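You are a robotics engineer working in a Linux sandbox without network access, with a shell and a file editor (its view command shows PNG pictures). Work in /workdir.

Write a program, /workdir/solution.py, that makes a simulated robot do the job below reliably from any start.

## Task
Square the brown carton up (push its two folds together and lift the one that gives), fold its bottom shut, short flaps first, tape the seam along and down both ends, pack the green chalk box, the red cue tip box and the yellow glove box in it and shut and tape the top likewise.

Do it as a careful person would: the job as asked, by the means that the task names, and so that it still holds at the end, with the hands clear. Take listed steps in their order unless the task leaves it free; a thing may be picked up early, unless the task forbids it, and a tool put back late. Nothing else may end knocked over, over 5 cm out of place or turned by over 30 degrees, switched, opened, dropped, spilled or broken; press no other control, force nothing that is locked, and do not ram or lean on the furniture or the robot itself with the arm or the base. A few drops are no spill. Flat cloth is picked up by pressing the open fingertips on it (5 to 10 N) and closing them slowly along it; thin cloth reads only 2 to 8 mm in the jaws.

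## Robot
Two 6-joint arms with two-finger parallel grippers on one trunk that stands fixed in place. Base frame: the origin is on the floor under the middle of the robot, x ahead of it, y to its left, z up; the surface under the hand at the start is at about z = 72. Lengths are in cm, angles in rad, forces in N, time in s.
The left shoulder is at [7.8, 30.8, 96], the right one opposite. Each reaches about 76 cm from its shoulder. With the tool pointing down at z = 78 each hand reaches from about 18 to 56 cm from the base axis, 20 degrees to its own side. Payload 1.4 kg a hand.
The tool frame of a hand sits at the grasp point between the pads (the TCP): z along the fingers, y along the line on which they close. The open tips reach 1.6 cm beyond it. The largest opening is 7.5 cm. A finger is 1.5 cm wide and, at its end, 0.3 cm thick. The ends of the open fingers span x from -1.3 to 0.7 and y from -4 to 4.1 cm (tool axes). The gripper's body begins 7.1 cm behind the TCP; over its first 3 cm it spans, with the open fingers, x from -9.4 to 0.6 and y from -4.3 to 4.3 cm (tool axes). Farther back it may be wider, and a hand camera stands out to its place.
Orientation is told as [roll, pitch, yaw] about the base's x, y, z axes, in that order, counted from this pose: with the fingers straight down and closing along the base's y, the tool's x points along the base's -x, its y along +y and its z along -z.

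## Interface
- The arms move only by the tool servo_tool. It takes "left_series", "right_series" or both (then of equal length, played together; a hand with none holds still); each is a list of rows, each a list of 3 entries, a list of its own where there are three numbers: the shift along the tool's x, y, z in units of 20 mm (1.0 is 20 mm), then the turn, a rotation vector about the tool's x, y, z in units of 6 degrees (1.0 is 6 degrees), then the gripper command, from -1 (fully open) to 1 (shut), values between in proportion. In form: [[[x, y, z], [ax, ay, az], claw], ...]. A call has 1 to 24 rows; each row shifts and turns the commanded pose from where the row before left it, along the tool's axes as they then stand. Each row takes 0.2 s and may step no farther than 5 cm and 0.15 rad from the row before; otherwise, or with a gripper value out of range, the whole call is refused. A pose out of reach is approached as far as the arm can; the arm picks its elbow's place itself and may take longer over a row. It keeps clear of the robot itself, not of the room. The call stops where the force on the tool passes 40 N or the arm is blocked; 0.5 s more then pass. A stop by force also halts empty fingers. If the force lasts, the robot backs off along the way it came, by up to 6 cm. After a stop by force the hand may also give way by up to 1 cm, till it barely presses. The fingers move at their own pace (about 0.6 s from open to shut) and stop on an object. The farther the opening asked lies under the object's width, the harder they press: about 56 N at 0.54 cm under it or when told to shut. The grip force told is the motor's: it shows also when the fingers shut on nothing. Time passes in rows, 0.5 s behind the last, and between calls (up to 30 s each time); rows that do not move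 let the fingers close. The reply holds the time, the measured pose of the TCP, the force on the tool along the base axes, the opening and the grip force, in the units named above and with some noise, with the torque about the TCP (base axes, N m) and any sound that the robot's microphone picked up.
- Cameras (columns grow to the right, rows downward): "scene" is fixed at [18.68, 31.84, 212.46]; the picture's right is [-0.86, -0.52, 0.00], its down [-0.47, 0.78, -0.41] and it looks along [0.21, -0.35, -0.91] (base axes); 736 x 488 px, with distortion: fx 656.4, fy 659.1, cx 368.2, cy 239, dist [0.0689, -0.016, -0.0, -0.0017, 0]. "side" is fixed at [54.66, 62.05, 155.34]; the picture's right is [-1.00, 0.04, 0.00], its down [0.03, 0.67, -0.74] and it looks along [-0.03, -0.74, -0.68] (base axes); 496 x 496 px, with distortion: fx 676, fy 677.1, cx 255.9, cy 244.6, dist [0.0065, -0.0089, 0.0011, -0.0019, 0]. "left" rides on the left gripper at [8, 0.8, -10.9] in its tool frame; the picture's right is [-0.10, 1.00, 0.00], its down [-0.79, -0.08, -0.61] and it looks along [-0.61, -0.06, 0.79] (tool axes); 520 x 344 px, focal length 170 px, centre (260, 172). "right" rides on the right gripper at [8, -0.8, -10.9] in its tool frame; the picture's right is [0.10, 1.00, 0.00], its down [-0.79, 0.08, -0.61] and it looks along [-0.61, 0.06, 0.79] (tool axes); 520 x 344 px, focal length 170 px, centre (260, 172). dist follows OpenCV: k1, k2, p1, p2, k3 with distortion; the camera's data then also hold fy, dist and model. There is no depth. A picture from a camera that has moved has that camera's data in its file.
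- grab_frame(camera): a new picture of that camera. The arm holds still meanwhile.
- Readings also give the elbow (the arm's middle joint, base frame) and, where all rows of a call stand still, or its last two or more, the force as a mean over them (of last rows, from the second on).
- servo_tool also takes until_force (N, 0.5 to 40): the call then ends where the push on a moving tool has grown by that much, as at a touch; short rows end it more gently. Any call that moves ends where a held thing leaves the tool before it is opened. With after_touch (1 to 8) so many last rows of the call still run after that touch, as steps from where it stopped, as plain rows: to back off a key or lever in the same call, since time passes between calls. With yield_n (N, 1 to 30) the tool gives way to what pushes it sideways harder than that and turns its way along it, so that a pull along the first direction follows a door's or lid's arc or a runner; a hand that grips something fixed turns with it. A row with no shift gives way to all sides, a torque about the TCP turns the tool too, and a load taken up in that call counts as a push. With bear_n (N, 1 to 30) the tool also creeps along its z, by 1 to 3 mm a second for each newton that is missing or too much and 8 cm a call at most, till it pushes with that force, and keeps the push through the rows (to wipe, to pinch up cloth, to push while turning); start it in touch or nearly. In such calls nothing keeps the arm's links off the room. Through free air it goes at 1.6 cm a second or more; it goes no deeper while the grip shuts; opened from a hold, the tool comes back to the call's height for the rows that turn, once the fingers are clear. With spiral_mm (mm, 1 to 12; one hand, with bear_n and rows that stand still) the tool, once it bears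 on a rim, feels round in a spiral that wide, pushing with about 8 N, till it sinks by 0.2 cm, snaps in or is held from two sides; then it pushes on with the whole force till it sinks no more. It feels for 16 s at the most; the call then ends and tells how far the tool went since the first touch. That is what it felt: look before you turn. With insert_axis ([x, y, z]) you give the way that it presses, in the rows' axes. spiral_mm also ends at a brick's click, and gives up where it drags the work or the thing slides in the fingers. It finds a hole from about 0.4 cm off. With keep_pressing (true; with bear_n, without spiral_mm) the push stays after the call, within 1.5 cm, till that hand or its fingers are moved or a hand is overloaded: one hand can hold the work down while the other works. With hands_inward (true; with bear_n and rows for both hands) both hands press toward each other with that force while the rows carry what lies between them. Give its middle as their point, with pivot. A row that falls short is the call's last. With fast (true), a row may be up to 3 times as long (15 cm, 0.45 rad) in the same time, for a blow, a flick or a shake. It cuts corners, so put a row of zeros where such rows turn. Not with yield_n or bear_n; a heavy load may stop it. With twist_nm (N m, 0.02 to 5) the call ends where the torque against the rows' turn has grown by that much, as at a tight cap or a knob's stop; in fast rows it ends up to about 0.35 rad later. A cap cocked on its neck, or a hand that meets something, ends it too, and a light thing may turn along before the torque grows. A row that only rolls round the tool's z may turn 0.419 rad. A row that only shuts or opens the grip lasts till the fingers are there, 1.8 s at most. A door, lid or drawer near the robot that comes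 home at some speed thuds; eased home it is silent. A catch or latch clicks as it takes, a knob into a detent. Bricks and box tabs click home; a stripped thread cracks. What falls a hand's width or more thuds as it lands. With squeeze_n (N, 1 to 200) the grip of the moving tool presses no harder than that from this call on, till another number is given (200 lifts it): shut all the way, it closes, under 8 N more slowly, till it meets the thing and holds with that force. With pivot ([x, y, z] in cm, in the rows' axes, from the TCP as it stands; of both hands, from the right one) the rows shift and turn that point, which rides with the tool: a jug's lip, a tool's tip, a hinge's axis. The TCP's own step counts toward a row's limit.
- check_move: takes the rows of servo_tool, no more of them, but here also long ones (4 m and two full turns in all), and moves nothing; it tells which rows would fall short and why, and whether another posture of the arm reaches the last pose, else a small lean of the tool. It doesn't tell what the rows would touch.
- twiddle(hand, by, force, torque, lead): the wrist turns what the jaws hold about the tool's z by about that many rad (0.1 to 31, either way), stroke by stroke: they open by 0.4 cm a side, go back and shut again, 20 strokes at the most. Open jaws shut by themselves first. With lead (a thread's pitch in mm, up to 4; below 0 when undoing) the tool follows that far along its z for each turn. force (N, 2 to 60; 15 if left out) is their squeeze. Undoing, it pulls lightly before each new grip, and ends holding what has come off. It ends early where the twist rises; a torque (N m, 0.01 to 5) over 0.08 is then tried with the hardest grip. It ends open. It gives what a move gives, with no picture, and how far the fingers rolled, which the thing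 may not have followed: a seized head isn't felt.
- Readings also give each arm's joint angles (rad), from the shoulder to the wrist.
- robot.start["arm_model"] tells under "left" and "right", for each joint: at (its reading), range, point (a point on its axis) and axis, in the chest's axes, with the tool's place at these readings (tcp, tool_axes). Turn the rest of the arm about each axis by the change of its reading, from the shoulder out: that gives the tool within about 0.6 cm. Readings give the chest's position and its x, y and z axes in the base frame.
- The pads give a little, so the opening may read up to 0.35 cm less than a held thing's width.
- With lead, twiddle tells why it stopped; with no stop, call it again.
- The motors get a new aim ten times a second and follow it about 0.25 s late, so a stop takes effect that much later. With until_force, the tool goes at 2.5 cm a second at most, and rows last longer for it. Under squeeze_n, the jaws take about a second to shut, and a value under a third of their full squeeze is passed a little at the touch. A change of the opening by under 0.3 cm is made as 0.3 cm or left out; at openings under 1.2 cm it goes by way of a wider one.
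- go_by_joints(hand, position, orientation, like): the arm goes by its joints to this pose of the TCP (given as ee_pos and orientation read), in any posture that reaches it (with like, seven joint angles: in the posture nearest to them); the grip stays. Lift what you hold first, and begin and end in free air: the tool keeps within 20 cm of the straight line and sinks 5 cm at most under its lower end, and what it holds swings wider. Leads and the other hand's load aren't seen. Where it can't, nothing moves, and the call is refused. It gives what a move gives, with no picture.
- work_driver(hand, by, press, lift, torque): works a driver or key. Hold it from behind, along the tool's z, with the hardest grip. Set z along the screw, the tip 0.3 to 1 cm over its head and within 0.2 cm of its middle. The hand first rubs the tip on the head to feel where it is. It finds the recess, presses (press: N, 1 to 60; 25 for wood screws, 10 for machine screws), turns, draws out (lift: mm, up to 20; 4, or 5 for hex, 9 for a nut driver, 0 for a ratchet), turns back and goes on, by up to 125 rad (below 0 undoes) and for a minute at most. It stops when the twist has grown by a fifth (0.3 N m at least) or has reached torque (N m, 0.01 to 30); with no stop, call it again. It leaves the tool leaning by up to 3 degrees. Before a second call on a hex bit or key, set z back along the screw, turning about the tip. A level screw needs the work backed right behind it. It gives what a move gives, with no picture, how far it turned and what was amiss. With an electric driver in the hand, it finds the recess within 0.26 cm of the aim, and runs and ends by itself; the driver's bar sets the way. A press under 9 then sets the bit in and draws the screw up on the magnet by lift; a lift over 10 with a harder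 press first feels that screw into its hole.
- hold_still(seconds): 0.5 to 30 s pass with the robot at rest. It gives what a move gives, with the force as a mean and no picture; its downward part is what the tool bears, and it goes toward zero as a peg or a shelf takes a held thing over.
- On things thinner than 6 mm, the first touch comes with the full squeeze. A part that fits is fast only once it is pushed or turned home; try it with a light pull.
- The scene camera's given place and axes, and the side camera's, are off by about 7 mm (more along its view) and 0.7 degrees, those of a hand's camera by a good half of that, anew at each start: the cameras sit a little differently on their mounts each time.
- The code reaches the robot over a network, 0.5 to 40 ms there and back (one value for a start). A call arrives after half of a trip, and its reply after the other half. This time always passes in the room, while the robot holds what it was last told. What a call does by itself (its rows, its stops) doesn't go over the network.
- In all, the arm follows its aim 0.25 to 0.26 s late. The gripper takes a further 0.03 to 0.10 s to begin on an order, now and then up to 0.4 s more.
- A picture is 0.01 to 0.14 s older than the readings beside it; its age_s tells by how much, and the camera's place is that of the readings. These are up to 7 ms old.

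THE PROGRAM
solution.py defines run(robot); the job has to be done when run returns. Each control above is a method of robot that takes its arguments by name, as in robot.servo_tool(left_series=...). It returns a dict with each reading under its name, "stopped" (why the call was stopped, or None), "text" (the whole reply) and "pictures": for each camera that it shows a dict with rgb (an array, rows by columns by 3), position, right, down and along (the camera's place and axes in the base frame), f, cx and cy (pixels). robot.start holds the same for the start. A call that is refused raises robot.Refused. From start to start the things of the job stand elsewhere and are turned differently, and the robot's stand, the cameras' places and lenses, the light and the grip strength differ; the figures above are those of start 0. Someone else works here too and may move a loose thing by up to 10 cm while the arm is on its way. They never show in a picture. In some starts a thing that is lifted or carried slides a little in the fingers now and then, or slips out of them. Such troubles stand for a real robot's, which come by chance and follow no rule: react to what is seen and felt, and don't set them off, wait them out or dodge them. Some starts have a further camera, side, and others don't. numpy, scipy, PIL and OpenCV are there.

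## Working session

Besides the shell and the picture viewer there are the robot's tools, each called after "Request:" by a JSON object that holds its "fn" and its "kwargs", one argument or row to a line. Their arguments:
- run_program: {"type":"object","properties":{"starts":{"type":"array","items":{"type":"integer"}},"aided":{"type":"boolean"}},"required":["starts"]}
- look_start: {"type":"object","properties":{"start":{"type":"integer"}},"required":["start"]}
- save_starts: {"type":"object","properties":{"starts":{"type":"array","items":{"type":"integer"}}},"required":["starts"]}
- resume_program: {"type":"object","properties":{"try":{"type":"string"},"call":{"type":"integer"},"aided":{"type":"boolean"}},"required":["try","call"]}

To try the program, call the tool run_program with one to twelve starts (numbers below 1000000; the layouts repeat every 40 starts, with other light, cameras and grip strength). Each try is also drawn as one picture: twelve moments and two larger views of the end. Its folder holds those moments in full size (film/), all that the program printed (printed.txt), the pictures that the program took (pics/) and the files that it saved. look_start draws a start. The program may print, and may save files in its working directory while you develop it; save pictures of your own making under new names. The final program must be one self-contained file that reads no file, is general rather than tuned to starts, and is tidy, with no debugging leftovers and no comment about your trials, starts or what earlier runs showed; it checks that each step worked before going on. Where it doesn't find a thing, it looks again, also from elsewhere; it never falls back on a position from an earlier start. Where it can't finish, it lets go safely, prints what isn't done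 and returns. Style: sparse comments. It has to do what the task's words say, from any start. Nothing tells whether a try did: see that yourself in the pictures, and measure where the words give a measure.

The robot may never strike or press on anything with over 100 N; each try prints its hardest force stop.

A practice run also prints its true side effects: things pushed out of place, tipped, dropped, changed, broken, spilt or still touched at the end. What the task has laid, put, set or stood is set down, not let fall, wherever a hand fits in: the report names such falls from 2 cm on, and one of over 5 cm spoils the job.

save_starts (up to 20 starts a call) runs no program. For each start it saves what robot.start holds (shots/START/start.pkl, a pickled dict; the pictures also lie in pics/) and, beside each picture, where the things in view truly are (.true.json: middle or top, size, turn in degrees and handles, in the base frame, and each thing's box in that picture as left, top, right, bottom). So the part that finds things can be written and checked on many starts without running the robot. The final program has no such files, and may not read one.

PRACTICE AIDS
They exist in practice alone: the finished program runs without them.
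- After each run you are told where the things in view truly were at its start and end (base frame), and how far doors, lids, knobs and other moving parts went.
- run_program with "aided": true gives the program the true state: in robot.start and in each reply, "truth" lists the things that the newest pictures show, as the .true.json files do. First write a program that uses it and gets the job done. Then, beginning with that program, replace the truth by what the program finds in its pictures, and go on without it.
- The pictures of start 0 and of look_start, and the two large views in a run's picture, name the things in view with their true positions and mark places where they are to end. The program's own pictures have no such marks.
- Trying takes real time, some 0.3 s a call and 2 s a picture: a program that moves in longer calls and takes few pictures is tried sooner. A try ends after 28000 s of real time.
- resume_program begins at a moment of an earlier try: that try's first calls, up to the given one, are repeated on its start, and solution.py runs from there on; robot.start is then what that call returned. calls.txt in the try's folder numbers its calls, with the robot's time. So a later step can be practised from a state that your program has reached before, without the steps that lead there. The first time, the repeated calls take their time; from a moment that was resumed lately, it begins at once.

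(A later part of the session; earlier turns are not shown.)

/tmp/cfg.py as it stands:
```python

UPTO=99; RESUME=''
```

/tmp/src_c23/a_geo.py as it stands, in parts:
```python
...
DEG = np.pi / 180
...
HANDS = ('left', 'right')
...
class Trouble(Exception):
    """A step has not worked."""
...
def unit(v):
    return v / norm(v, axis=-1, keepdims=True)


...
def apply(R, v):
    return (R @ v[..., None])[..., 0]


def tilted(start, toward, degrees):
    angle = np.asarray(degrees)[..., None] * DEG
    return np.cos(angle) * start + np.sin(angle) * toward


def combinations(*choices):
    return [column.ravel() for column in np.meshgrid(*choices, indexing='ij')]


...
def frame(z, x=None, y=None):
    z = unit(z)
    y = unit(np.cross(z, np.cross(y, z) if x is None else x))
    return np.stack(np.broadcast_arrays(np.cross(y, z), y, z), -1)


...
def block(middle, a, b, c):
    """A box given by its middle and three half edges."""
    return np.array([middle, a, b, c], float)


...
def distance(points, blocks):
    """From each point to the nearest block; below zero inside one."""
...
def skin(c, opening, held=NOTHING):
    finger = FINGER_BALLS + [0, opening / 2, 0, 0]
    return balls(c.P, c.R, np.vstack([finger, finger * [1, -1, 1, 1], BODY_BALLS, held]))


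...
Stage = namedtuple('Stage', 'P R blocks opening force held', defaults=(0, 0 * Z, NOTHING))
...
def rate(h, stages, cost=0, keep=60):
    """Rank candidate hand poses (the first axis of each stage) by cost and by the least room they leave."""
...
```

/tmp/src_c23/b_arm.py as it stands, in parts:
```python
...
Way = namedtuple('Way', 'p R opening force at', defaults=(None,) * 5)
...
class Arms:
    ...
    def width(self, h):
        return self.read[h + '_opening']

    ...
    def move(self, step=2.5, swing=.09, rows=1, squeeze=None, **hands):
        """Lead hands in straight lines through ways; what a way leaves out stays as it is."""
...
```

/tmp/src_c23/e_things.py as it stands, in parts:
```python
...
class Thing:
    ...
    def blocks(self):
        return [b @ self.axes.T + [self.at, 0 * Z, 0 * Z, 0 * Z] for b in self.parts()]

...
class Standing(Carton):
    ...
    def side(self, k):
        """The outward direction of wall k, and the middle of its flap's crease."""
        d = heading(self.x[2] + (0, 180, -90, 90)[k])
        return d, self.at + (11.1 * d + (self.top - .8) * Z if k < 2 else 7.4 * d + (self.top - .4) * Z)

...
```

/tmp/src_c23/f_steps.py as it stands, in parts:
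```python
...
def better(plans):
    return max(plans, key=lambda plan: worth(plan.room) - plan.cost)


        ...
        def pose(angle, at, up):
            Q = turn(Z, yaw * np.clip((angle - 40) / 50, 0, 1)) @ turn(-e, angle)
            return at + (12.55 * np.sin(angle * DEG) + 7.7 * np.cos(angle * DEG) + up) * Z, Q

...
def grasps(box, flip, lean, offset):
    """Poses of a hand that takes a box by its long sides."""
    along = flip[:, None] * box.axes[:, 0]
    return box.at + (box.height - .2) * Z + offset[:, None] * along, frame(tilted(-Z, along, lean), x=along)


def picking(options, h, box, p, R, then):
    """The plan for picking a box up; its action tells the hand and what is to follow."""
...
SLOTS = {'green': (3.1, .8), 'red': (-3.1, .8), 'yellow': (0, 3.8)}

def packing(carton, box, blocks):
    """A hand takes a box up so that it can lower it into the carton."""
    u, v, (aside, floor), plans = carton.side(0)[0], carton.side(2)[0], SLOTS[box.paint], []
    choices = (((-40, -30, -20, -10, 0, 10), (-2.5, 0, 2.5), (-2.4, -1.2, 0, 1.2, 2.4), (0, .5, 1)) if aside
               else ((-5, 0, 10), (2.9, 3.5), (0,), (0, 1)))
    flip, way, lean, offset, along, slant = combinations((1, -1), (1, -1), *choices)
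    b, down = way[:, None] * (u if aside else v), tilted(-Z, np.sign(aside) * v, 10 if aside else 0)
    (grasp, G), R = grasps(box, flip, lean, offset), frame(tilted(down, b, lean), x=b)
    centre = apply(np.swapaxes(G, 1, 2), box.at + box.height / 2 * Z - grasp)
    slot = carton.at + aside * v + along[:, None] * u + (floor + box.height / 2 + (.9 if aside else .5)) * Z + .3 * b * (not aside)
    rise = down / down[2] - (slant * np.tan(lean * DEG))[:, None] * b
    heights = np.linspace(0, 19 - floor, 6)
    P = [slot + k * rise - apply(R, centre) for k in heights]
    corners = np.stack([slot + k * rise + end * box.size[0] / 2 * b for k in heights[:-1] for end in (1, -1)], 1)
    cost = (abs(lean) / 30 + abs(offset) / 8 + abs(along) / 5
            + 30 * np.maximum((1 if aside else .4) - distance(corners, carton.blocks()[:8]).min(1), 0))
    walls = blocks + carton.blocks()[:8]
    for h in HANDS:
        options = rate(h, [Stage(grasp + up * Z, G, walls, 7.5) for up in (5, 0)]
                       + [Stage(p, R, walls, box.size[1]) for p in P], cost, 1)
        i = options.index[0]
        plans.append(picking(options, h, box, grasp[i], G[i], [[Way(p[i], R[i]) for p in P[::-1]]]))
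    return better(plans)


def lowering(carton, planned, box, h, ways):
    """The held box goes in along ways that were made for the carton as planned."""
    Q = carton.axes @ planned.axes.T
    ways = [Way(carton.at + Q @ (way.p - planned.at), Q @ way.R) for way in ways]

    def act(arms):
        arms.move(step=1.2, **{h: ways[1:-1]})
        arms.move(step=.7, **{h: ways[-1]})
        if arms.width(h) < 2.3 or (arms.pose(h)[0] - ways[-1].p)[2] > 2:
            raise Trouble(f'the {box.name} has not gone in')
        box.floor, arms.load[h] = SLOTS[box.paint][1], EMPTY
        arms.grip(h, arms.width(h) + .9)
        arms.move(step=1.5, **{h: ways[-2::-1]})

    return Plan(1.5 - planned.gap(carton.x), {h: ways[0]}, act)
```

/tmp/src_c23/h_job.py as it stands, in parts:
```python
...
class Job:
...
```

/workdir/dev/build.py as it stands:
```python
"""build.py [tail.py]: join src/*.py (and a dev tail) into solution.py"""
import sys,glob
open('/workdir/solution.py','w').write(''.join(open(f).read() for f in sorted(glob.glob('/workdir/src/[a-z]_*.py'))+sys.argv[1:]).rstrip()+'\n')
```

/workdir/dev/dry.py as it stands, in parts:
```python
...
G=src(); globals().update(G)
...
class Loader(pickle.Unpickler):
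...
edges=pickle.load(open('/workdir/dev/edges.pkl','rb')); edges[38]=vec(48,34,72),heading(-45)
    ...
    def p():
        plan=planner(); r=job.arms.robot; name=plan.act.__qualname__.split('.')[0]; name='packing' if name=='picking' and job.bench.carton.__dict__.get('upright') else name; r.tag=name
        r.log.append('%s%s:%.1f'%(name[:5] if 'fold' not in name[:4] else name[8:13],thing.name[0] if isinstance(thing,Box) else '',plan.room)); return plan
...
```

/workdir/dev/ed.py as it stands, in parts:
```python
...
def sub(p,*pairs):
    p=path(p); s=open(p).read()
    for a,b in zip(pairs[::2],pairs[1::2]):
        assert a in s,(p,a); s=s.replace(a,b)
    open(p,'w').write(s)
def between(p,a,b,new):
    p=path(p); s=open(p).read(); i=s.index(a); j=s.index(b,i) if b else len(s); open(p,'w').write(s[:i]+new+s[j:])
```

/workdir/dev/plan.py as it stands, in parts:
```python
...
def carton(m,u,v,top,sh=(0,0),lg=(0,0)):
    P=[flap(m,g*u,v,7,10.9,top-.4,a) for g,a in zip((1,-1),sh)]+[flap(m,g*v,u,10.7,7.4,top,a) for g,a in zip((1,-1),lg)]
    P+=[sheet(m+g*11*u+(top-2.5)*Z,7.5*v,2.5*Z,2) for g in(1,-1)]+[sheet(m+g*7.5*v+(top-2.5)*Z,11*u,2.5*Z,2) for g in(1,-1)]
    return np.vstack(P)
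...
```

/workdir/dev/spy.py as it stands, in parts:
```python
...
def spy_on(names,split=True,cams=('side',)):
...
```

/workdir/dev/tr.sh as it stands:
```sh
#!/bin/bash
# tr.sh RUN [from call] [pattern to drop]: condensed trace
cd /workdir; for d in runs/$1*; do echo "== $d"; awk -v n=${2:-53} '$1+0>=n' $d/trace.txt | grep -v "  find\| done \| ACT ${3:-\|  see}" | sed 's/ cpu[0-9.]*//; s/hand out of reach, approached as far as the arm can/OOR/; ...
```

```bash
cd /workdir; cat dev/mv.py; cat dev/spy.py; cat dev/tail.py; dev/tr.sh 113_start133 439 | cut -c1-220 | head -40
```

```text
"""mv.py RUN first last: each call's end pose, error, force, opening"""
import sys; from rlog import *
G=src(); globals().update(G)
L=rlog(sys.argv[1]); a,b=int(sys.argv[2]),int(sys.argv[3]); rd={}
for n,kind,k,r in L:
    if kind=='glance': OFFSET.update(k['OFFSET']); SHIFT.update(k['SHIFT'])
    if kind=='servo_tool': rd=r; rows=max(len(v) for kk,v in k.items() if 'series' in kk)
    if a<=n<=b and kind=='state':
        for h,(aim,sent,drag,w,ang,wt) in k.items():
            if sys.argv[4:] and h!=sys.argv[4]: continue
            g,c=chain(h,aim),chain(h,ang); f=lambda v:' '.join('%.1f'%x for x in v)
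            print(n,h[0],'r%d'%rows,'aim',f(g.P),'off',f(c.P-g.P),'z',' '.join('%.2f'%x for x in g.R[:,2]),'x',' '.join('%.2f'%x for x in g.R[:,0]),'F',f(w[:3]),'read',' '.join('%.0f'%x for x in rd[h+'_force']),'o%.1f'%rd[h+'_opening'])

# dev: picture and truth after each way of a move inside the acts
def spy_on(names,split=True,cams=('side',)):
    old=Arms.move; oldperf=Job.perform; state={'on':None}
    def perform(j,thing,planner):
        def p():
            plan=planner(); name=plan.act.__qualname__.split('.')[0]
            if name not in names: return plan
            def act(arms):
                state['on']=thing
                try: return plan.act(arms)
                finally: state['on']=None
            act.__qualname__=name
            return plan._replace(act=act)
        return oldperf(j,thing,p)
    Job.perform=perform
    def snap(a,hands):
        L=GL['L']; th=state['on']
        for cam in cams:
            r=L.grab_frame(camera=cam); cv2.imwrite('spy%04d_%s.jpg'%(L.n,cam),r['pictures'][cam]['rgb'][...,::-1])
        try: x,more,_=true_x(th,L.T)
        except Exception as e: x,more=th.x,'?'
        s=''
        for h in HANDS:
            p,R=a.pose(h); g,G=a.goal(h); s+=' %s%s lag%s F%s w%.1f'%(h[0],fm((p+R@TIP-th.at)@th.axes),fm((p-g)@th.axes),np.int32(np.round(vec(*a.read[h+'_force'])@th.axes)),a.width(h))
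        L.say('  spy',fm(np.r_[(x[:2]-th.x[:2])@th.axes[:2,:2],x[2]-th.x[2]]),np.int32(np.nan_to_num(x[3:],nan=-99)),more,s)
    def move(a,step=2.5,swing=.09,rows=1,squeeze=None,**hands):
        if state['on'] is None: return old(a,step,swing,rows,squeeze,**hands)
        hands={h:[w] if isinstance(w,Way) else w for h,w in hands.items()}; n=max(map(len,hands.values()))
        for i in range(0,n,split or n):
            try: old(a,step,swing,rows,squeeze,**{h:w[i:i+(split or n)] or [Way()] for h,w in hands.items()})
            finally: snap(a,hands)
    Arms.move=move


# ================================================================ dev tail: trace, truth comparison, checkpoints
import pickle,time,os,glob,traceback
np.set_printoptions(precision=1,suppress=True,linewidth=200)
GL=globals()
def fm(x): return '['+' '.join('%.1f'%v for v in np.ravel(x))+']'
class Logged:
    def __init__(s,r):
        s.r=r; s.start=r.start; s.Refused=r.Refused; s.n=0; s.t=r.start.get('t',0); s.f=open('log.pkl','wb'); s.tr=open('trace.txt','w'); s.T={}; s.see(r.start); s.shots=[]
    def say(s,*a): print('%4d %5.0f'%(s.n,s.t),*a,file=s.tr,flush=True)
    def see(s,r):
        t=r.get('truth') or []
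        for o in (t['things'] if isinstance(t,dict) else t): s.T[o['name']]=dict(o,call=s.n)
    def dump(s,*a): pickle.dump(a,s.f); s.f.flush()
    def __getattr__(s,name):
        def call(**k):
            r=getattr(s.r,name)(**k); s.n+=1; s.see(r); s.t=r.get('t',s.t)
            s.dump(s.n,name,k,{a:b for a,b in r.items() if a not in('pictures','truth','text')})
            odd=[(key,v) for key,v in r.items() if 'out of reach' in key or key in('stopped','heard') and v]
            if odd: s.say('     !',str(odd)[:260])
            return r
        return call
def true_x(thing,T):
    if isinstance(thing,Box):
        o=[v for k,v in T.items() if k.startswith(thing.paint) and k.endswith('box') and k.split()[1] in('chalk','cue','glove')][0]
        return vec(*o['centre'][:2],thing.x[2]+wrap(o['yaw']-thing.x[2],180)),'z%.1f tilt%d'%(o['centre'][2]-72,o['tilt']),o['call']
    if isinstance(thing,Gun):
        g=T['red tape gun']; return vec(*(vec(*g['centre'])+spin(2,g['yaw']*DEG)@[3.75,.85,0])[:2],g['yaw']),'z%.1f tilt%d'%(g['centre'][2]-72,g['tilt']),g['call']
    f,b=T['brown carton'],T['brown carton back wall']; now=180-b['now']
    if isinstance(thing,Lying): return vec(*f['centre'][:2],f['yaw'],now),'tilt%d'%f['tilt'],min(f['call'],b['call'])
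    if isinstance(thing,Toppled):
        m=(vec(*f['centre'])+b['centre'])/2; w=vec(*f['centre'])-b['centre']; yaw=thing.x[2]+wrap(bearing(w)+90-thing.x[2],180)
        return vec(*m[:2],yaw),'z%.1f tilt%d'%(m[2]-72,f['tilt']),min(f['call'],b['call'])
    m=(vec(*f['centre'])+b['centre'])/2; phi=thing.x[2]+wrap(f['yaw']-thing.x[2],180); w=vec(*f['centre'])-b['centre']; w*=np.sign(w@heading(phi-90)); a=[np.nan]*4
    for k,o in T.items():
        if k.endswith(('top' if thing.upright else 'bottom')+' flap'):
            d=vec(*o['pivot'])-m
            a[(0 if d@heading(phi)>0 else 1) if k.split()[2] in('left','right') else (2 if d@heading(phi-90)>0 else 3)]=o['now']
    return vec(*m[:2],phi,wrap(bearing(w)-phi+90),*a),'z%.1f tilt%d'%(m[2]-72,f['tilt']),min(f['call'],b['call'])
def versus(L,thing):
    try: x,more,call=true_x(thing,L.T); return 'err %s %s%s'%(fm(thing.x-x),more,' (old %d)'%call if call<L.n-3 else '')
    except Exception as e: return ''
class Saver(pickle.Pickler):
    def persistent_id(s,o):
        if isinstance(o,type) and GL.get(o.__name__) is o and o.__module__==Job.__module__: return o.__name__
        if isinstance(o,Logged): return 'robot'
class Loader(pickle.Unpickler):
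    def persistent_load(s,k): return s.robot if k=='robot' else GL[k]
def instrument(L,job):
    def wrapm(cls,name,f): old=getattr(cls,name); setattr(cls,name,lambda *a,**k:f(old,*a,**k))
    def shoot(old,e,cam):
        v=old(e,cam); v.n=L.n; L.dump(L.n,'view',dict(v.__dict__,rgb=cv2.imencode('.png',v.rgb)[1]),None); return v
    wrapm(Eyes,'shoot',shoot)
    def play(old,a,*x,**k):
        try: return old(a,*x,**k)
        finally: L.dump(L.n,'state',{h:(a.aim[h],a.sent[h],a.drag[h],a.wrench[h],a.angles(h),a.load[h].weight) for h in x[0]},None)
    wrapm(Arms,'play',play)
    fits=[]; oldfit=GL['fit']
    def newfit(*a,**k): r=oldfit(*a,**k); fits.append(r); return r
    GL['fit']=newfit
    def glance(old,b,thing,*a,**k):
        fits.clear(); before=thing.x.copy(); t=time.process_time(); r=old(b,thing,*a,**k)
        L.say('  see',thing.name,'None' if r is None else 'off%.1f'%r,fm(thing.x),versus(L,thing),*('f%.2f/%.1f'%(f.fill,f.seen) for f in (fits if len(fits)<3 else [fits[0],fits[-1]])),'cpu%.1f'%(time.process_time()-t))
        L.dump(L.n,'glance',dict(cls=type(thing).__name__,d=dict(thing.__dict__),before=before,args=a,blocks=b.blocks(thing),white=b.white,T=L.T,OFFSET=dict(OFFSET),SHIFT=dict(SHIFT)),r); return r
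    wrapm(Bench,'glance',glance)
    def find(old,b,thing,*a):
        fits.clear(); r=old(b,thing,*a); L.say('  find',thing.name,fm(thing.x),versus(L,thing),'f%.2f/%.1f'%fits[-1][1:3] if fits else ''); return r
    wrapm(Bench,'find',find)
    def identify(old,b,*s):
        of=GL['fit']; seen=[]
        def f2(si,shape,x,sp,*a,**k):
            r=of(si,shape,x,sp,*a,**k)
            if sp[0]==3: L.say('  hyp',type(shape.__self__).__name__,fm(r.x),'f%.2f/%.1f s%.0f'%r[1:])
            return r
        GL['fit']=f2
        try: return old(b,*s)
        finally: GL['fit']=of
    wrapm(Bench,'identify',identify)
    def perform(old,j,thing,planner):
        def p():
            t=time.process_time(); plan=planner(); name=plan.act.__qualname__.split('.')[0]; L.say(' plan',name,*plan.ready,'room%.1f cpu%.1f'%(plan.room,time.process_time()-t))
            def act(arms): L.say(' ACT',name); r=plan.act(arms); L.say(' done',name); return r
            act.__qualname__=name; return plan._replace(act=act)
        return old(j,thing,p)
    wrapm(Job,'perform',perform)
    def until(old,j,done,act,*a,**k):
        def act2():
            L.mark()
            try: return act()
            except Trouble as e: L.say(' TROUBLE',e,'@',' < '.join('%s:%d'%(f.name,f.lineno) for f in traceback.extract_tb(e.__traceback__)[::-1] if f.name not in('<lambda>','act2'))[:150]); raise
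        return old(j,done,act2,*a,**k)
    wrapm(Job,'until',until)
    def mark():
        with open('ck%04d.pkl'%L.n,'wb') as f: Saver(f).dump(dict(job=job,step=L.step,n=L.n,t=L.t,T=L.T,OFFSET=dict(OFFSET),SHIFT=dict(SHIFT)))
    L.mark=mark
def run(robot):
    L=Logged(robot); L.step=0
    if robot.start.get('t',0)>1:
        def same(f):
            u=Loader(open(f,'rb')); u.robot=L; d=u.load(); return d if abs(d['t']-robot.start['t'])<.3 else None
        d=next(filter(None,map(same,sorted(glob.glob('/workdir/runs/%s_start%s/ck*.pkl'%(RESUME,os.getcwd().split('start')[-1]))))))
        job=d['job']; L.step=d['step']; L.n=d['n']; L.T={**d['T'],**L.T}; OFFSET.update(d['OFFSET']); SHIFT.update(d['SHIFT'])
    else: job=Job(L)
    instrument(L,job); steps=job.steps(); GL['L']=L
    for i,(name,step) in list(enumerate(steps))[L.step:UPTO]:
        L.step=i; L.say('STEP',i,name); L.mark()
        try: step()
        except Trouble as e:
            L.say('STOPPED',e); print('STOPPED',name,':',str(e)[:150],'t%.0f'%L.t); job.arms.let_go(); return
        except Exception:
            L.say('CRASH',traceback.format_exc()); print('CRASH',name,traceback.format_exc()[-300:]); return
        if i==0: L.say('  corner',fm(job.bench.corner),fm([bearing(job.bench.inward[0])]),'offsets',*(fm(OFFSET[h]/DEG) for h in HANDS),'fixed',len(job.bench.fixed))
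    L.step+=1; L.mark(); L.say('END'); print('END t%.0f'%L.t)
== runs/113_start133
 439 839 hyp Standing [36.8 -4.4 158.7 0.8 0.0 0.0 0.0 -0.0] f0.91/3.0 s1528
 439 839 hyp Toppled [35.2 -3.5 159.1] f0.69/2.8 s1093
 439 839 STEP 6 packing the green box
 444 845 plan picking left room1.9
 452 862 plan lowering left room1.5
 457 871 ! [('stopped', 'stopped in row 16 (left hand): the arm was blocked (hand on something outside)')]
 457 871 TROUBLE stopped in row 16 (left hand): the arm was blocked (hand on something outside)
 479 901 plan picking left room1.9
 487 916 plan lowering left room1.5
 493 927 TROUBLE the green box has not gone in
 513 955 plan picking left room1.9
 521 970 plan lowering left room1.5
 527 981 TROUBLE the green box has not gone in
 548 1013 plan picking left room1.9
 556 1030 plan lowering left room1.5
 562 1041 TROUBLE the green box has not gone in
 582 1070 plan picking left room1.9
 590 1086 plan lowering left room1.5
 596 1097 TROUBLE the green box has not gone in
 617 1128 plan picking left room1.9
 625 1145 plan lowering left room1.5
 632 1158 TROUBLE the green box has not gone in
 653 1189 plan picking left room1.9
 662 1211 plan lowering left room1.5
 667 1217 ! [('left OOR', 'row 1 (row 1: the other arm; short by 1.9 cm and 0.035 rad)')]
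 667 1217 TROUBLE left OOR: row 1 (row 1: the other arm; short by 1.9 cm and 0.035 rad)
 670 1220 ! [('left OOR', 'row 1 (row 1: the other arm; short by 3.7 cm and 0.07 rad)')]
 671 1221 ! [('right OOR', 'row 1 (row 1: the other arm; short by 2.6 cm and 0.052 rad)')]
 690 1250 plan picking left room1.9
 698 1266 plan lowering left room1.5
 704 1277 TROUBLE the green box has not gone in
 724 1308 plan shifting right room3.0
 728 1314 plan shifting right room3.0
 745 1337 plan picking left room1.9
 753 1352 plan lowering left room1.5
 757 1356 plan lowering left room0.6
 760 1363 TROUBLE the green box has not gone in
 780 1392 plan picking left room1.8
 788 1407 plan lowering left room1.5
```

```bash
cd /workdir; dev/py dev/mv.py 113_start133 452 462 left; dev/py dev/mv.py 113_start132 470 476 left; dev/py dev/mv.py 110_start127 383 389 left; cat dev/mk.sh; cat > /tmp/x.py <<'EOF'
spy_on(['lowering'],cams=('scene','left','right'))
_u=Job.until
def _until(j,done,act,thing,tries=3): return _u(j,done,act,thing,1)
Job.until=_until
EOF
dev/mk.sh 7 113 dev/spy.py /tmp/x.py; ls runs/113_start133/pics | head -5; ls runs/113_start133/film
```

```text
452 l r4 aim 46.4 19.7 80.6 off -0.0 -0.1 0.0 z 0.59 0.25 -0.77 x -0.71 -0.30 -0.64 F 0.0 0.0 0.0 read 0 1 -6 o5.4
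453 l r23 aim 41.3 -6.6 94.5 off -0.3 -0.1 -0.5 z 0.65 -0.11 -0.75 x -0.67 0.38 -0.63 F 0.0 0.0 0.0 read -6 12 -5 o5.4
457 l r16 aim 44.0 -7.0 87.6 off 0.0 0.0 0.0 z 0.70 -0.22 -0.68 x -0.61 0.31 -0.73 F 0.0 0.0 0.0 read 0 0 6 o5.4
459 l r4 aim 44.0 -7.0 87.7 off 0.3 -0.3 0.5 z 0.70 -0.22 -0.68 x -0.61 0.31 -0.73 F 0.0 0.0 0.0 read 0 0 2 o5.4
460 l r5 aim 40.5 -5.9 93.1 off 0.1 -0.2 -0.5 z 0.70 -0.22 -0.68 x -0.61 0.31 -0.73 F 0.0 0.0 0.0 read 6 -6 -2 o5.4
472 l r2 aim 32.9 -7.3 94.7 off 0.0 -0.3 0.4 z 0.33 -0.41 -0.85 x -0.76 0.42 -0.49 F 0.0 0.0 0.0 read 4 -8 1 o4.9
473 l r16 aim 31.5 -9.4 80.1 off 0.4 -0.0 0.4 z 0.33 -0.41 -0.85 x -0.76 0.42 -0.49 F 0.0 0.0 0.0 read 2 1 3 o4.9
474 l r6 aim 31.1 -9.9 76.5 off 1.2 -1.3 2.3 z 0.33 -0.41 -0.85 x -0.76 0.42 -0.49 F 0.0 0.0 0.0 read 0 3 9 o4.9
476 l r4 aim 32.3 -11.2 78.7 off 0.5 -0.4 0.7 z 0.37 -0.46 -0.81 x -0.74 0.38 -0.55 F 0.0 0.0 0.0 read 2 -3 -2 o4.9
386 l r23 aim 42.8 -10.6 94.5 off -0.1 -0.3 -0.0 z 0.50 -0.15 -0.85 x -0.67 0.55 -0.49 F 0.0 0.0 0.0 read -9 12 -5 o5.4
387 l r16 aim 42.0 -8.9 83.6 off 0.0 0.0 0.0 z 0.44 -0.17 -0.88 x -0.69 0.57 -0.45 F 0.0 0.0 0.0 read -1 -0 3 o5.4
389 l r4 aim 41.9 -8.9 83.6 off -0.1 0.0 -0.0 z 0.43 -0.17 -0.88 x -0.69 0.57 -0.45 F 0.0 0.0 0.0 read -1 1 1 o5.4
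#!/bin/bash
# mk.sh [UPTO] [RESUME run] : build solution.py with the dev tail
cd /workdir; echo -e "\nUPTO=${1:-99}; RESUME='${2:-}'" > /tmp/cfg.py; python3 dev/build.py dev/tail.py /tmp/cfg.py "${@:3}"; python3 -m py_compile solution.py
000_left.json
000_left.png
000_right.json
000_right.png
000_scene.json
00_0s.png
01_583s.png
02_896s.png
03_1123s.png
04_1260s.png
05_1337s.png
06_1453s.png
07_1492s.png
08_1556s.png
09_1591s.png
10_1645s.png
11_1676s.png
```

Request:
{"fn": "resume_program", "kwargs": {
  "try": "113_start133",
  "call": 439,
  "aided": true
}}

```text
start 133: the program ran to its end; ended at 900 s after 48 calls; force stops 0; side effects: none; picture: runs/114_start133/film.png
truly, at the start (base frame, cm): brown carton middle [36.6, -1.5, 72.2], turned -145.0 degrees; green chalk box middle [44.5, 18.3, 73.4], turned 23.0 degrees; brown carton inside top [34.0, 2.2, 79.8], turned -145.0 degrees; red cue tip box middle [66.0, 6.2, 73.5], turned 132.0 degrees; yellow glove box middle [56.1, 4.8, 73.7], turned 129.0 degrees; brown carton back top flap middle [29.3, -17.4, 73.1], turned to 0.0 degrees (shut 90.0, open 0.0); brown carton front top flap middle [41.6, -8.8, 72.2], turned to 0.0 degrees (shut 90.0, open 0.0); brown carton left top flap middle [44.3, -6.5, 72.8], turned to 0.0 degrees (shut 90.0, open 0.0); brown carton back wall middle [24.3, -10.1, 73.1], turned to 178.0 degrees (shut 90.0, open 0.0); brown carton left bottom flap middle [34.6, 7.5, 72.8], turned to 0.0 degrees (shut 90.0, open 0.0); brown carton left wall middle [39.5, 0.5, 72.8], turned to 2.0 degrees (shut 90.0, open 0.0); brown carton front bottom flap middle [31.5, 5.8, 72.2], turned to 0.0 degrees (shut 90.0, open 0.0); brown carton back bottom flap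 middle [19.2, -2.8, 73.1], turned to 0.0 degrees (shut 90.0, open 0.0); carton leaflet middle [50.0, -39.2, 85.3], turned -136.0 degrees; red tape gun middle [10.9, -32.0, 74.9], turned -23.0 degrees
truly, at the end (base frame, cm): brown carton middle [39.8, 2.4, 77.2], turned -21.0 degrees; green chalk box middle [44.7, 18.3, 73.4], turned 24.0 degrees; brown carton inside top [37.0, -4.7, 72.8], turned -21.0 degrees; red cue tip box middle [66.0, 6.2, 73.5], turned 132.0 degrees; yellow glove box middle [68.4, -12.5, 73.7], turned 127.0 degrees; brown carton back top flap middle [34.5, -11.9, 86.1], turned to 1.4 degrees (shut 90.0, open 0.0); brown carton front top flap middle [39.8, 2.4, 86.1], turned to 0.9 degrees (shut 90.0, open 0.0); brown carton left top flap middle [26.8, -0.7, 85.7], turned to 1.2 degrees (shut 90.0, open 0.0); brown carton right top flap middle [47.5, -8.8, 85.7], turned to -0.0 degrees (shut 90.0, open 0.0); brown carton back wall middle [34.4, -12.0, 77.2], turned to 91.1 degrees (shut 90.0, open 0.0); brown carton left wall middle [26.7, -0.7, 77.2], turned to 88.9 degrees (shut 90.0, open 0.0); red tape gun middle [27.3, -37.8, 74.9], turned -123.0 degrees; brown carton right wall middle [47.5, -8.8, 77.2], turned to 88.9 degrees (shut 90.0, open 0.0); brown carton left bottom flap middle [30.3, -2.0, 72.6], turned to 89.9 degrees (shut 90.0, open 0.0); carton leaflet middle [50.0, -39.2, 85.3], turned -136.0 degrees; brown carton back bottom flap middle [35.8, -8.4, 72.2], turned to 90.1 degrees (shut 90.0, open 0.0)
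truly, parts that move: brown carton back top flap turns from 90 (shut) to 0 (open) degrees: 0 at the start, -5.3 to 1.6 on the way, 1.4 at the end; brown carton front top flap turns from 90 (shut) to 0 (open) degrees: 0 at the start, -0.1 to 2.8 on the way, 0.9 at the end; brown carton left top flap turns from 90 (shut) to 0 (open) degrees: 0 at the start, 0 to 6.3 on the way, 1.2 at the end; brown carton back wall turns from 90 (shut) to 0 (open) degrees: 178 at the start, 45 to 178 on the way, 91.1 at the end; brown carton left bottom flap turns from 90 (shut) to 0 (open) degrees: 0 at the start, 0 to 149.1 on the way, 89.9 at the end; brown carton left wall turns from 90 (shut) to 0 (open) degrees: 2 at the start, 2 to 135 on the way, 88.9 at the end; brown carton front bottom flap turns from 90 (shut) to 0 (open) degrees: 0 at the start, -0.6 to 90.3 on the way, 90.2 at the end; brown carton back bottom flap turns from 90 (shut) to 0 (open) degrees: 0 at the start, 0 to 90.2 on the way, 90.1 at the end
Trouble: stopped in row 4 (left hand): the arm was blocked (hand on something outside); the commanded pose is now the measured one
STOPPED packing the green box : stopped in row 4 (left hand): the arm was blocked (hand on something outside); the commanded pose is now the measured one t895
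```

```bash
cd /workdir; grep -n "spy\|TROUBLE\|see" runs/114_start133/trace.txt | cut -c1-230 | head -30; ls runs/114_start133/*.jpg
```

```text
2: 444   845   see green box off0.4 [44.2 18.7 22.2] err [-0.3 0.4 -0.8] z1.4 tilt0 f0.71/2.5 f0.59/2.7 cpu0.5
4: 449   855   see green box off0.4 [44.5 18.6 22.7] err [0.0 0.3 -0.3] z1.4 tilt0 f0.76/0.7 cpu0.3
8: 456   866   see carton off0.4 [36.9 -4.7 159.3 0.8 -0.0 0.0 0.0 -0.0] err [-0.2 0.1 0.3 0.3 -0.7 0.0 -0.9 -1.4] z5.2 tilt90 f0.88/1.3 cpu0.4
10: 460   868   spy [-0.2 0.0 -0.3] [0 0 0 0 1] z5.2 tilt90  l[-5.6 -0.4 17.4] lag[0.3 0.2 -0.3] F[0 1 1] w5.4 r[-4.1 26.0 31.5] lag[0.2 0.3 0.0] F[-4 -1  2] w7.5
11: 464   870   spy [-0.2 0.0 -0.3] [0 0 0 0 1] z5.2 tilt90  l[-5.5 -1.1 13.8] lag[0.4 0.2 -0.3] F[1 2 2] w5.4 r[-4.1 26.0 31.5] lag[0.2 0.3 0.0] F[-4 -1  2] w7.5
13: 468   872   spy [-0.2 0.0 -0.3] [0 6 0 0 1] z5.2 tilt90  l[-6.5 -0.1 14.2] lag[0.0 0.0 0.0] F[1 1 5] w5.4 r[-4.1 25.9 31.5] lag[0.2 0.2 0.0] F[0 0 0] w7.5
14: 468   872  TROUBLE stopped in row 4 (left hand): the arm was blocked (hand on something outside); the commanded pose is now the measured one @ play:463 < play:2693 < move:490 < move:2784 < act:1858 < act:2720 < act:2764 < perf
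15: 484   895   see carton off0.4 [36.9 -4.5 158.4 1.1 0.0 0.0 0.0 -0.0] err [-0.2 0.3 -0.6 0.7 -1.2 0.0 -0.9 -1.4] z5.2 tilt90 f0.91/3.0 cpu0.4
runs/114_start133/spy0458_scene.jpg
runs/114_start133/spy0459_left.jpg
runs/114_start133/spy0460_right.jpg
runs/114_start133/spy0462_scene.jpg
runs/114_start133/spy0463_left.jpg
runs/114_start133/spy0464_right.jpg
runs/114_start133/spy0466_scene.jpg
runs/114_start133/spy0467_left.jpg
runs/114_start133/spy0468_right.jpg
```

```bash
cd /workdir; cat > /tmp/s.py <<'EOF'
import cv2,numpy as np
d='runs/114_start133/'
a=[cv2.imread(d+f) for f in ('spy0464_right.jpg','spy0468_right.jpg','spy0463_left.jpg','spy0467_left.jpg')]
r=[cv2.resize(x[40:260,100:420],None,fx=2.2,fy=2.2,interpolation=cv2.INTER_CUBIC) for x in a[:2]]
l=[cv2.resize(x,(704,466)) for x in a[2:]]
cv2.imwrite('v/a.jpg',np.vstack([np.hstack(r),np.hstack(l)]))
EOF
python3 /tmp/s.py
```

```text
(no output)
```

View /workdir/v/a.jpg

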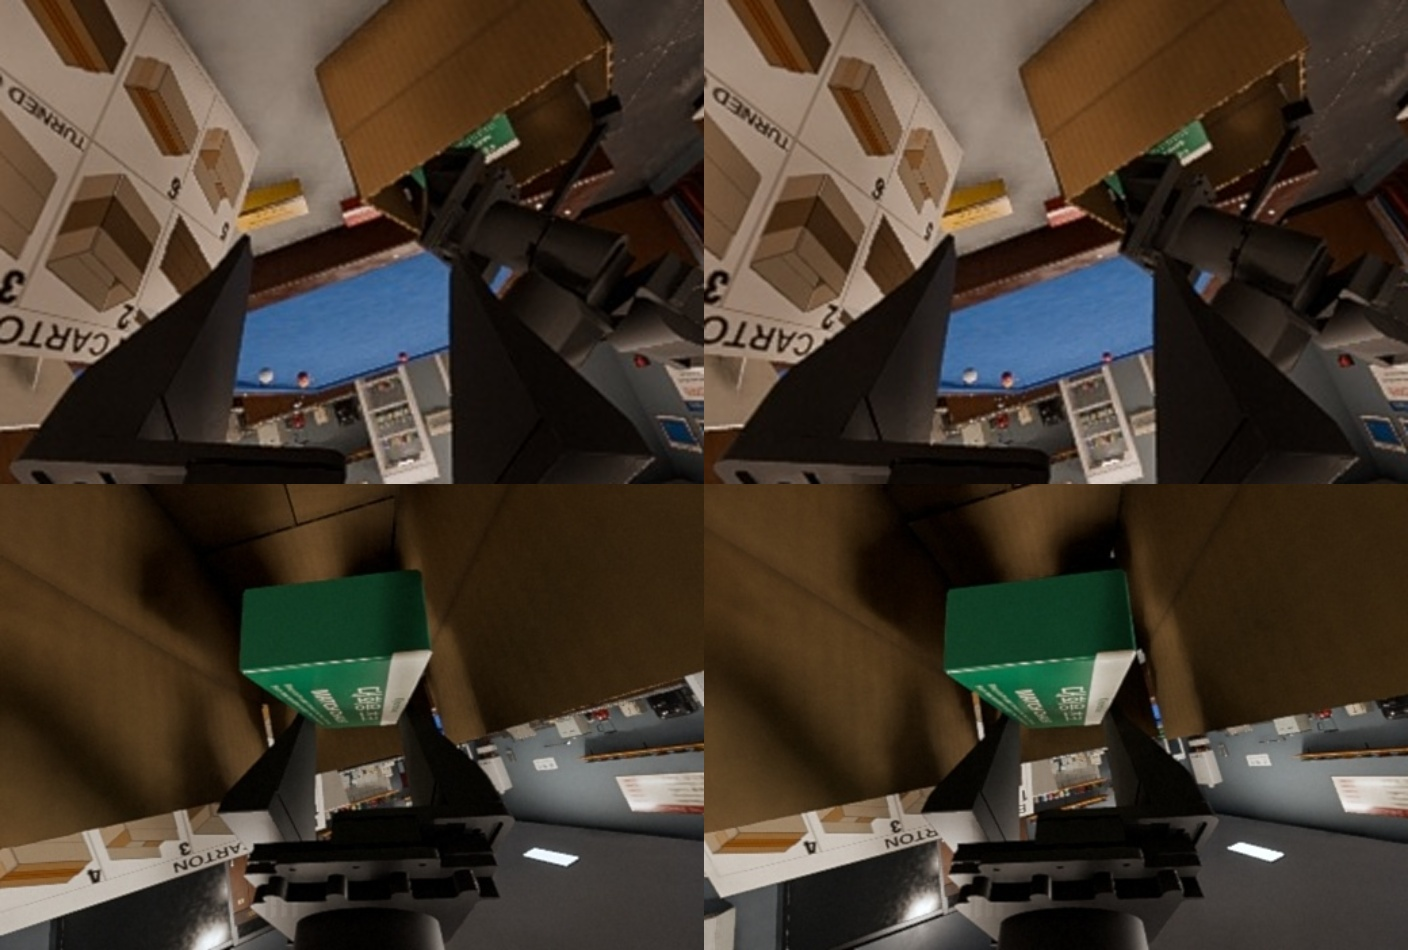

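```bash
cd /workdir; cat > /tmp/e.py <<'EOF'
from ed import *
between('f_steps','def packing(carton, box, blocks):','def lowering(','''def funnel(B, along, top):
    """How far to shift sets of balls to keep them midway between two walls, and farthest from their top edges."""
    over, out = B[..., 2] - top, (B[..., :3] * along[:, None]).sum(-1)
    reach = B[..., 3] + 1.5 * np.exp(-(over / 2.5) ** 2) - np.maximum(over - B[..., 3], 0) ** 2 / 2
    return -((out + reach).max(-1) + (out - reach).min(-1)) / 2


def packing(carton, box, blocks):
    """A hand takes a box up so that it can lower it into the carton; with its camera it is nearly as long as that."""
    u, v, (aside, floor), plans = carton.side(0)[0], carton.side(2)[0], SLOTS[box.paint], []
    choices = (np.arange(-45, 26, 5), (-2.5, -1.2, 0, 1.2, 2.5), (0,)) if aside else ((-5, 0, 10), (2.9, 3.5), (0, 1))
    flip, way, lean, offset, slant = combinations((1, -1), (1, -1), *choices)
    b, down = way[:, None] * (u if aside else v), tilted(-Z, np.sign(aside) * v, 10 if aside else 0)
    (grasp, G), R = grasps(box, flip, lean, offset), frame(tilted(down, b, lean), x=b)
    centre = apply(np.swapaxes(G, 1, 2), box.at + box.height / 2 * Z - grasp)
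    rise = down / down[2] - (slant * np.tan(lean * DEG))[:, None] * b
    path = aside * v + (floor + box.height / 2 + (.9 if aside else .5)) * Z + np.linspace(0, 19 - floor, 10)[:, None, None] * rise
    ends = np.stack([end * (box.size[0] / 2 - 1) * b for end in (1, -1)], 1)
    B = np.concatenate([skin(Stage(path - apply(R, centre), R, None), box.size[1]), np.insert(path[:, :, None] + ends, 3, 1, -1)], 2)
    path = carton.at + path + (funnel(B, b, carton.top + 6.8)[..., None] if aside else .3) * b
    P, sheets = path - apply(R, centre), carton.blocks()[:8]
    cost = (abs(lean) / 40 + abs(offset) / 8 + abs((path[0] - carton.at) @ u) / 4
            + 30 * np.maximum((2 if aside else 1.4) - distance(path[:-1, :, None] + ends, sheets).min((0, 2)), 0))
    walls = blocks + sheets + [block(m + up, along, unit(up), 6 * thick) for m, along, up, thick in sheets[4:6]]
    for h in HANDS:
        options = rate(h, [Stage(grasp + up * Z, G, walls, 7.5) for up in (5, 0)]
                       + [Stage(p, R, walls, box.size[1]) for p in P], cost, 1)
        i = options.index[0]
        plans.append(picking(options, h, box, grasp[i], G[i], [[Way(p[i], R[i]) for p in P[::-1]]]))
    return better(plans)


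''')
sub('f_steps','''        arms.move(step=1.2, **{h: ways[1:-1]})
        arms.move(step=.7, **{h: ways[-1]})
        if arms.width(h) < 2.3 or (arms.pose(h)[0] - ways[-1].p)[2] > 2:
            raise Trouble(f'the {box.name} has not gone in')
''','''        try:
            for part, step in (ways[1:4], 1.2), (ways[4:6], .9), (ways[6:8], .9), (ways[8:], .7):
                arms.move(step=step, **{h: part})
                if arms.width(h) < 2.3 or (arms.pose(h)[0] - part[-1].p)[2] > 2:
                    raise Trouble(f'the {box.name} does not go in')
        except Trouble:
            arms.move(step=1.2, **{h: [way for way in ways[:0:-1] if way.p[2] > arms.pose(h)[0][2]] + ways[:1]})
            raise
''')
EOF
dev/py /tmp/e.py; grep -n "def packing" -B3 -A3 src/f_steps.py | head; cat dev/dry.py | head -60; cat dev/all.sh; ls /tmp/dry | head -5; ls /tmp/dry | wc -l
```

```text
697-    return -((out + reach).max(-1) + (out - reach).min(-1)) / 2
698-
699-
700:def packing(carton, box, blocks):
701-    """A hand takes a box up so that it can lower it into the carton; with its camera it is nearly as long as that."""
702-    u, v, (aside, floor), plans = carton.side(0)[0], carton.side(2)[0], SLOTS[box.paint], []
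703-    choices = (np.arange(-45, 26, 5), (-2.5, -1.2, 0, 1.2, 2.5), (0,)) if aside else ((-5, 0, 10), (2.9, 3.5), (0, 1))
"""dry.py starts...: the job on a kinematic robot; perception returns what the steps expect"""
import sys,time,traceback,os; sys.path.insert(0,'/workdir/dev')
os.environ['OMP_NUM_THREADS']=os.environ['OPENBLAS_NUM_THREADS']='1'
from rlog import src
import util,numpy as np,pickle
G=src(); globals().update(G)
class Fake:
    class Refused(Exception): pass
    def __init__(s,n):
        st,s.T=util.load(n); s.start=st; s.t=0; s.calls=0; s.warn={}; s.tag=''; s.sq={h:0 for h in HANDS}
        s.q={h:np.delete(st[h+'_joint angles'],2) for h in HANDS}; s.c={h:chain(h,s.q[h])[:2] for h in HANDS}; s.o={h:7.5 for h in HANDS}
    def read(s):
        r=dict(t=round(s.t,1),stopped=None,text='')
        for h in HANDS:
            a=s.job.arms; r.update({h+'_joint angles':np.insert(s.q[h],2,0),h+'_opening':s.o[h]})
        return r
    def servo_tool(s,left_series=None,right_series=None,**k):
        S={h:v for h,v in (('left',left_series),('right',right_series)) if v}; s.calls+=1
        for i in range(len(next(iter(S.values())))):
            for h,v in S.items():
                d,a,c=map(np.array,v[i]); p,R=s.c[h]
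                assert norm(d)*2<5 and norm(a)*6*DEG<.15,('row too long',h,i,d,a)
                s.c[h]=(p+R@d*2,R@Rotation.from_rotvec(a*6*DEG).as_matrix()); s.o[h]=float((1-c)*3.75); s.q[h],m=joints(h,*s.c[h])
                s.sq[h]=k.get('squeeze_n',s.sq[h] if s.o[h]==0 else 0)
                if s.o[h]==0 and s.sq[h] in (15,200): s.o[h]=5 if s.sq[h]==15 else 2
                for n,x in (('limit',10*m+.1),('guard',guard(h,s.q[h],s.o[h])+.5)):
                    if x<0: key=s.tag+' '+h[0]+n; s.warn[key]=min(s.warn.get(key,0),round(float(x),1))
            x=apart(*[hull(chain(h,s.q[h])) for h in HANDS]); s.t+=.2
            if x<-1 and os.environ.get('TB'): print(round(x,1),[(f.name,f.lineno) for f in traceback.extract_stack()[-6:-1]],s.q)
            if x<.3: key=s.tag+' arms'; s.warn[key]=min(s.warn.get(key,9),round(float(x),1))
        s.t+=.5; return s.read()
    def hold_still(s,seconds): s.t+=seconds; return s.read()
class Stuck(Exception): pass
def say(*a):
    if os.environ.get('TB'): traceback.print_exc(limit=-3)
    r=Fake.now; r.log.append('!'+str(a[-1])[-14:].replace(' ','_'))
    if sum(x[0]=='!' for x in r.log)==1: save(r.job,'%d_first'%r.n)
    if sum(x==r.log[-1] for x in r.log[-7:])>=3: raise Stuck(a[-1])
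G['print']=say
class Saver(pickle.Pickler):
    def persistent_id(s,o):
        if isinstance(o,type) and (G.get(o.__name__) is o and o.__module__ in('builtins',Job.__module__) and o.__name__ not in dir(__builtins__) or o is Fake): return o.__name__
class Loader(pickle.Unpickler):
    def persistent_load(s,k): return globals()[k]
def save(job,name):
    os.makedirs('/tmp/dry',exist_ok=True)
    with open('/tmp/dry/%s.pkl'%name,'wb') as f: Saver(f).dump(job)
Job.troubles=0
def load(name):
    job=Loader(open('/tmp/dry/%s.pkl'%name,'rb')).load(); Fake.now=job.arms.robot; Fake.now.log=[]; return job
Arms.angles=lambda s,h: s.aim[h] if h in s.aim else np.delete(s.read[h+'_joint angles'],2)
Arms.reset=lambda s,h,f=Arms.reset:(f(s,h),s.unsure.update({h:False}))
edges=pickle.load(open('/workdir/dev/edges.pkl','rb')); edges[38]=vec(48,34,72),heading(-45)
def survey(b):
    r=b.arms.robot; T=r.T; c,e,t=util.flat(T); b.carton.x=vec(*c[:2],bearing(e),2); g=T['red tape gun']
    b.gun.x=vec(*(vec(*g['centre'])+spin(2,g['yaw']*DEG)@[3.75,.85,0])[:2],g['yaw'])
    for box in b.boxes: o=[v for k,v in T.items() if k.startswith(box.paint) and k.endswith('box')][0]; box.x=vec(*o['centre'][:2],o['yaw'])
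    for h in HANDS: b.arms.glide(**{h:[TOUR[h][-1]]})
    b.corner,away=edges[r.n]; L=T.get('carton leaflet'); tent=[]
    L=L or dict(yaw=-135,centre=b.corner+57*away+38*np.cross(away,Z))
#!/bin/bash
# all.sh UPTO starts... : dry runs on both cpus
cd /workdir; export UPTO=$1; shift; printf '%s\n' "$@" | xargs -P2 -n1 dev/py dev/dry.py 2>&1 | sort -n
0_0.pkl
0_1.pkl
0_10.pkl
0_11.pkl
0_12.pkl
634
```

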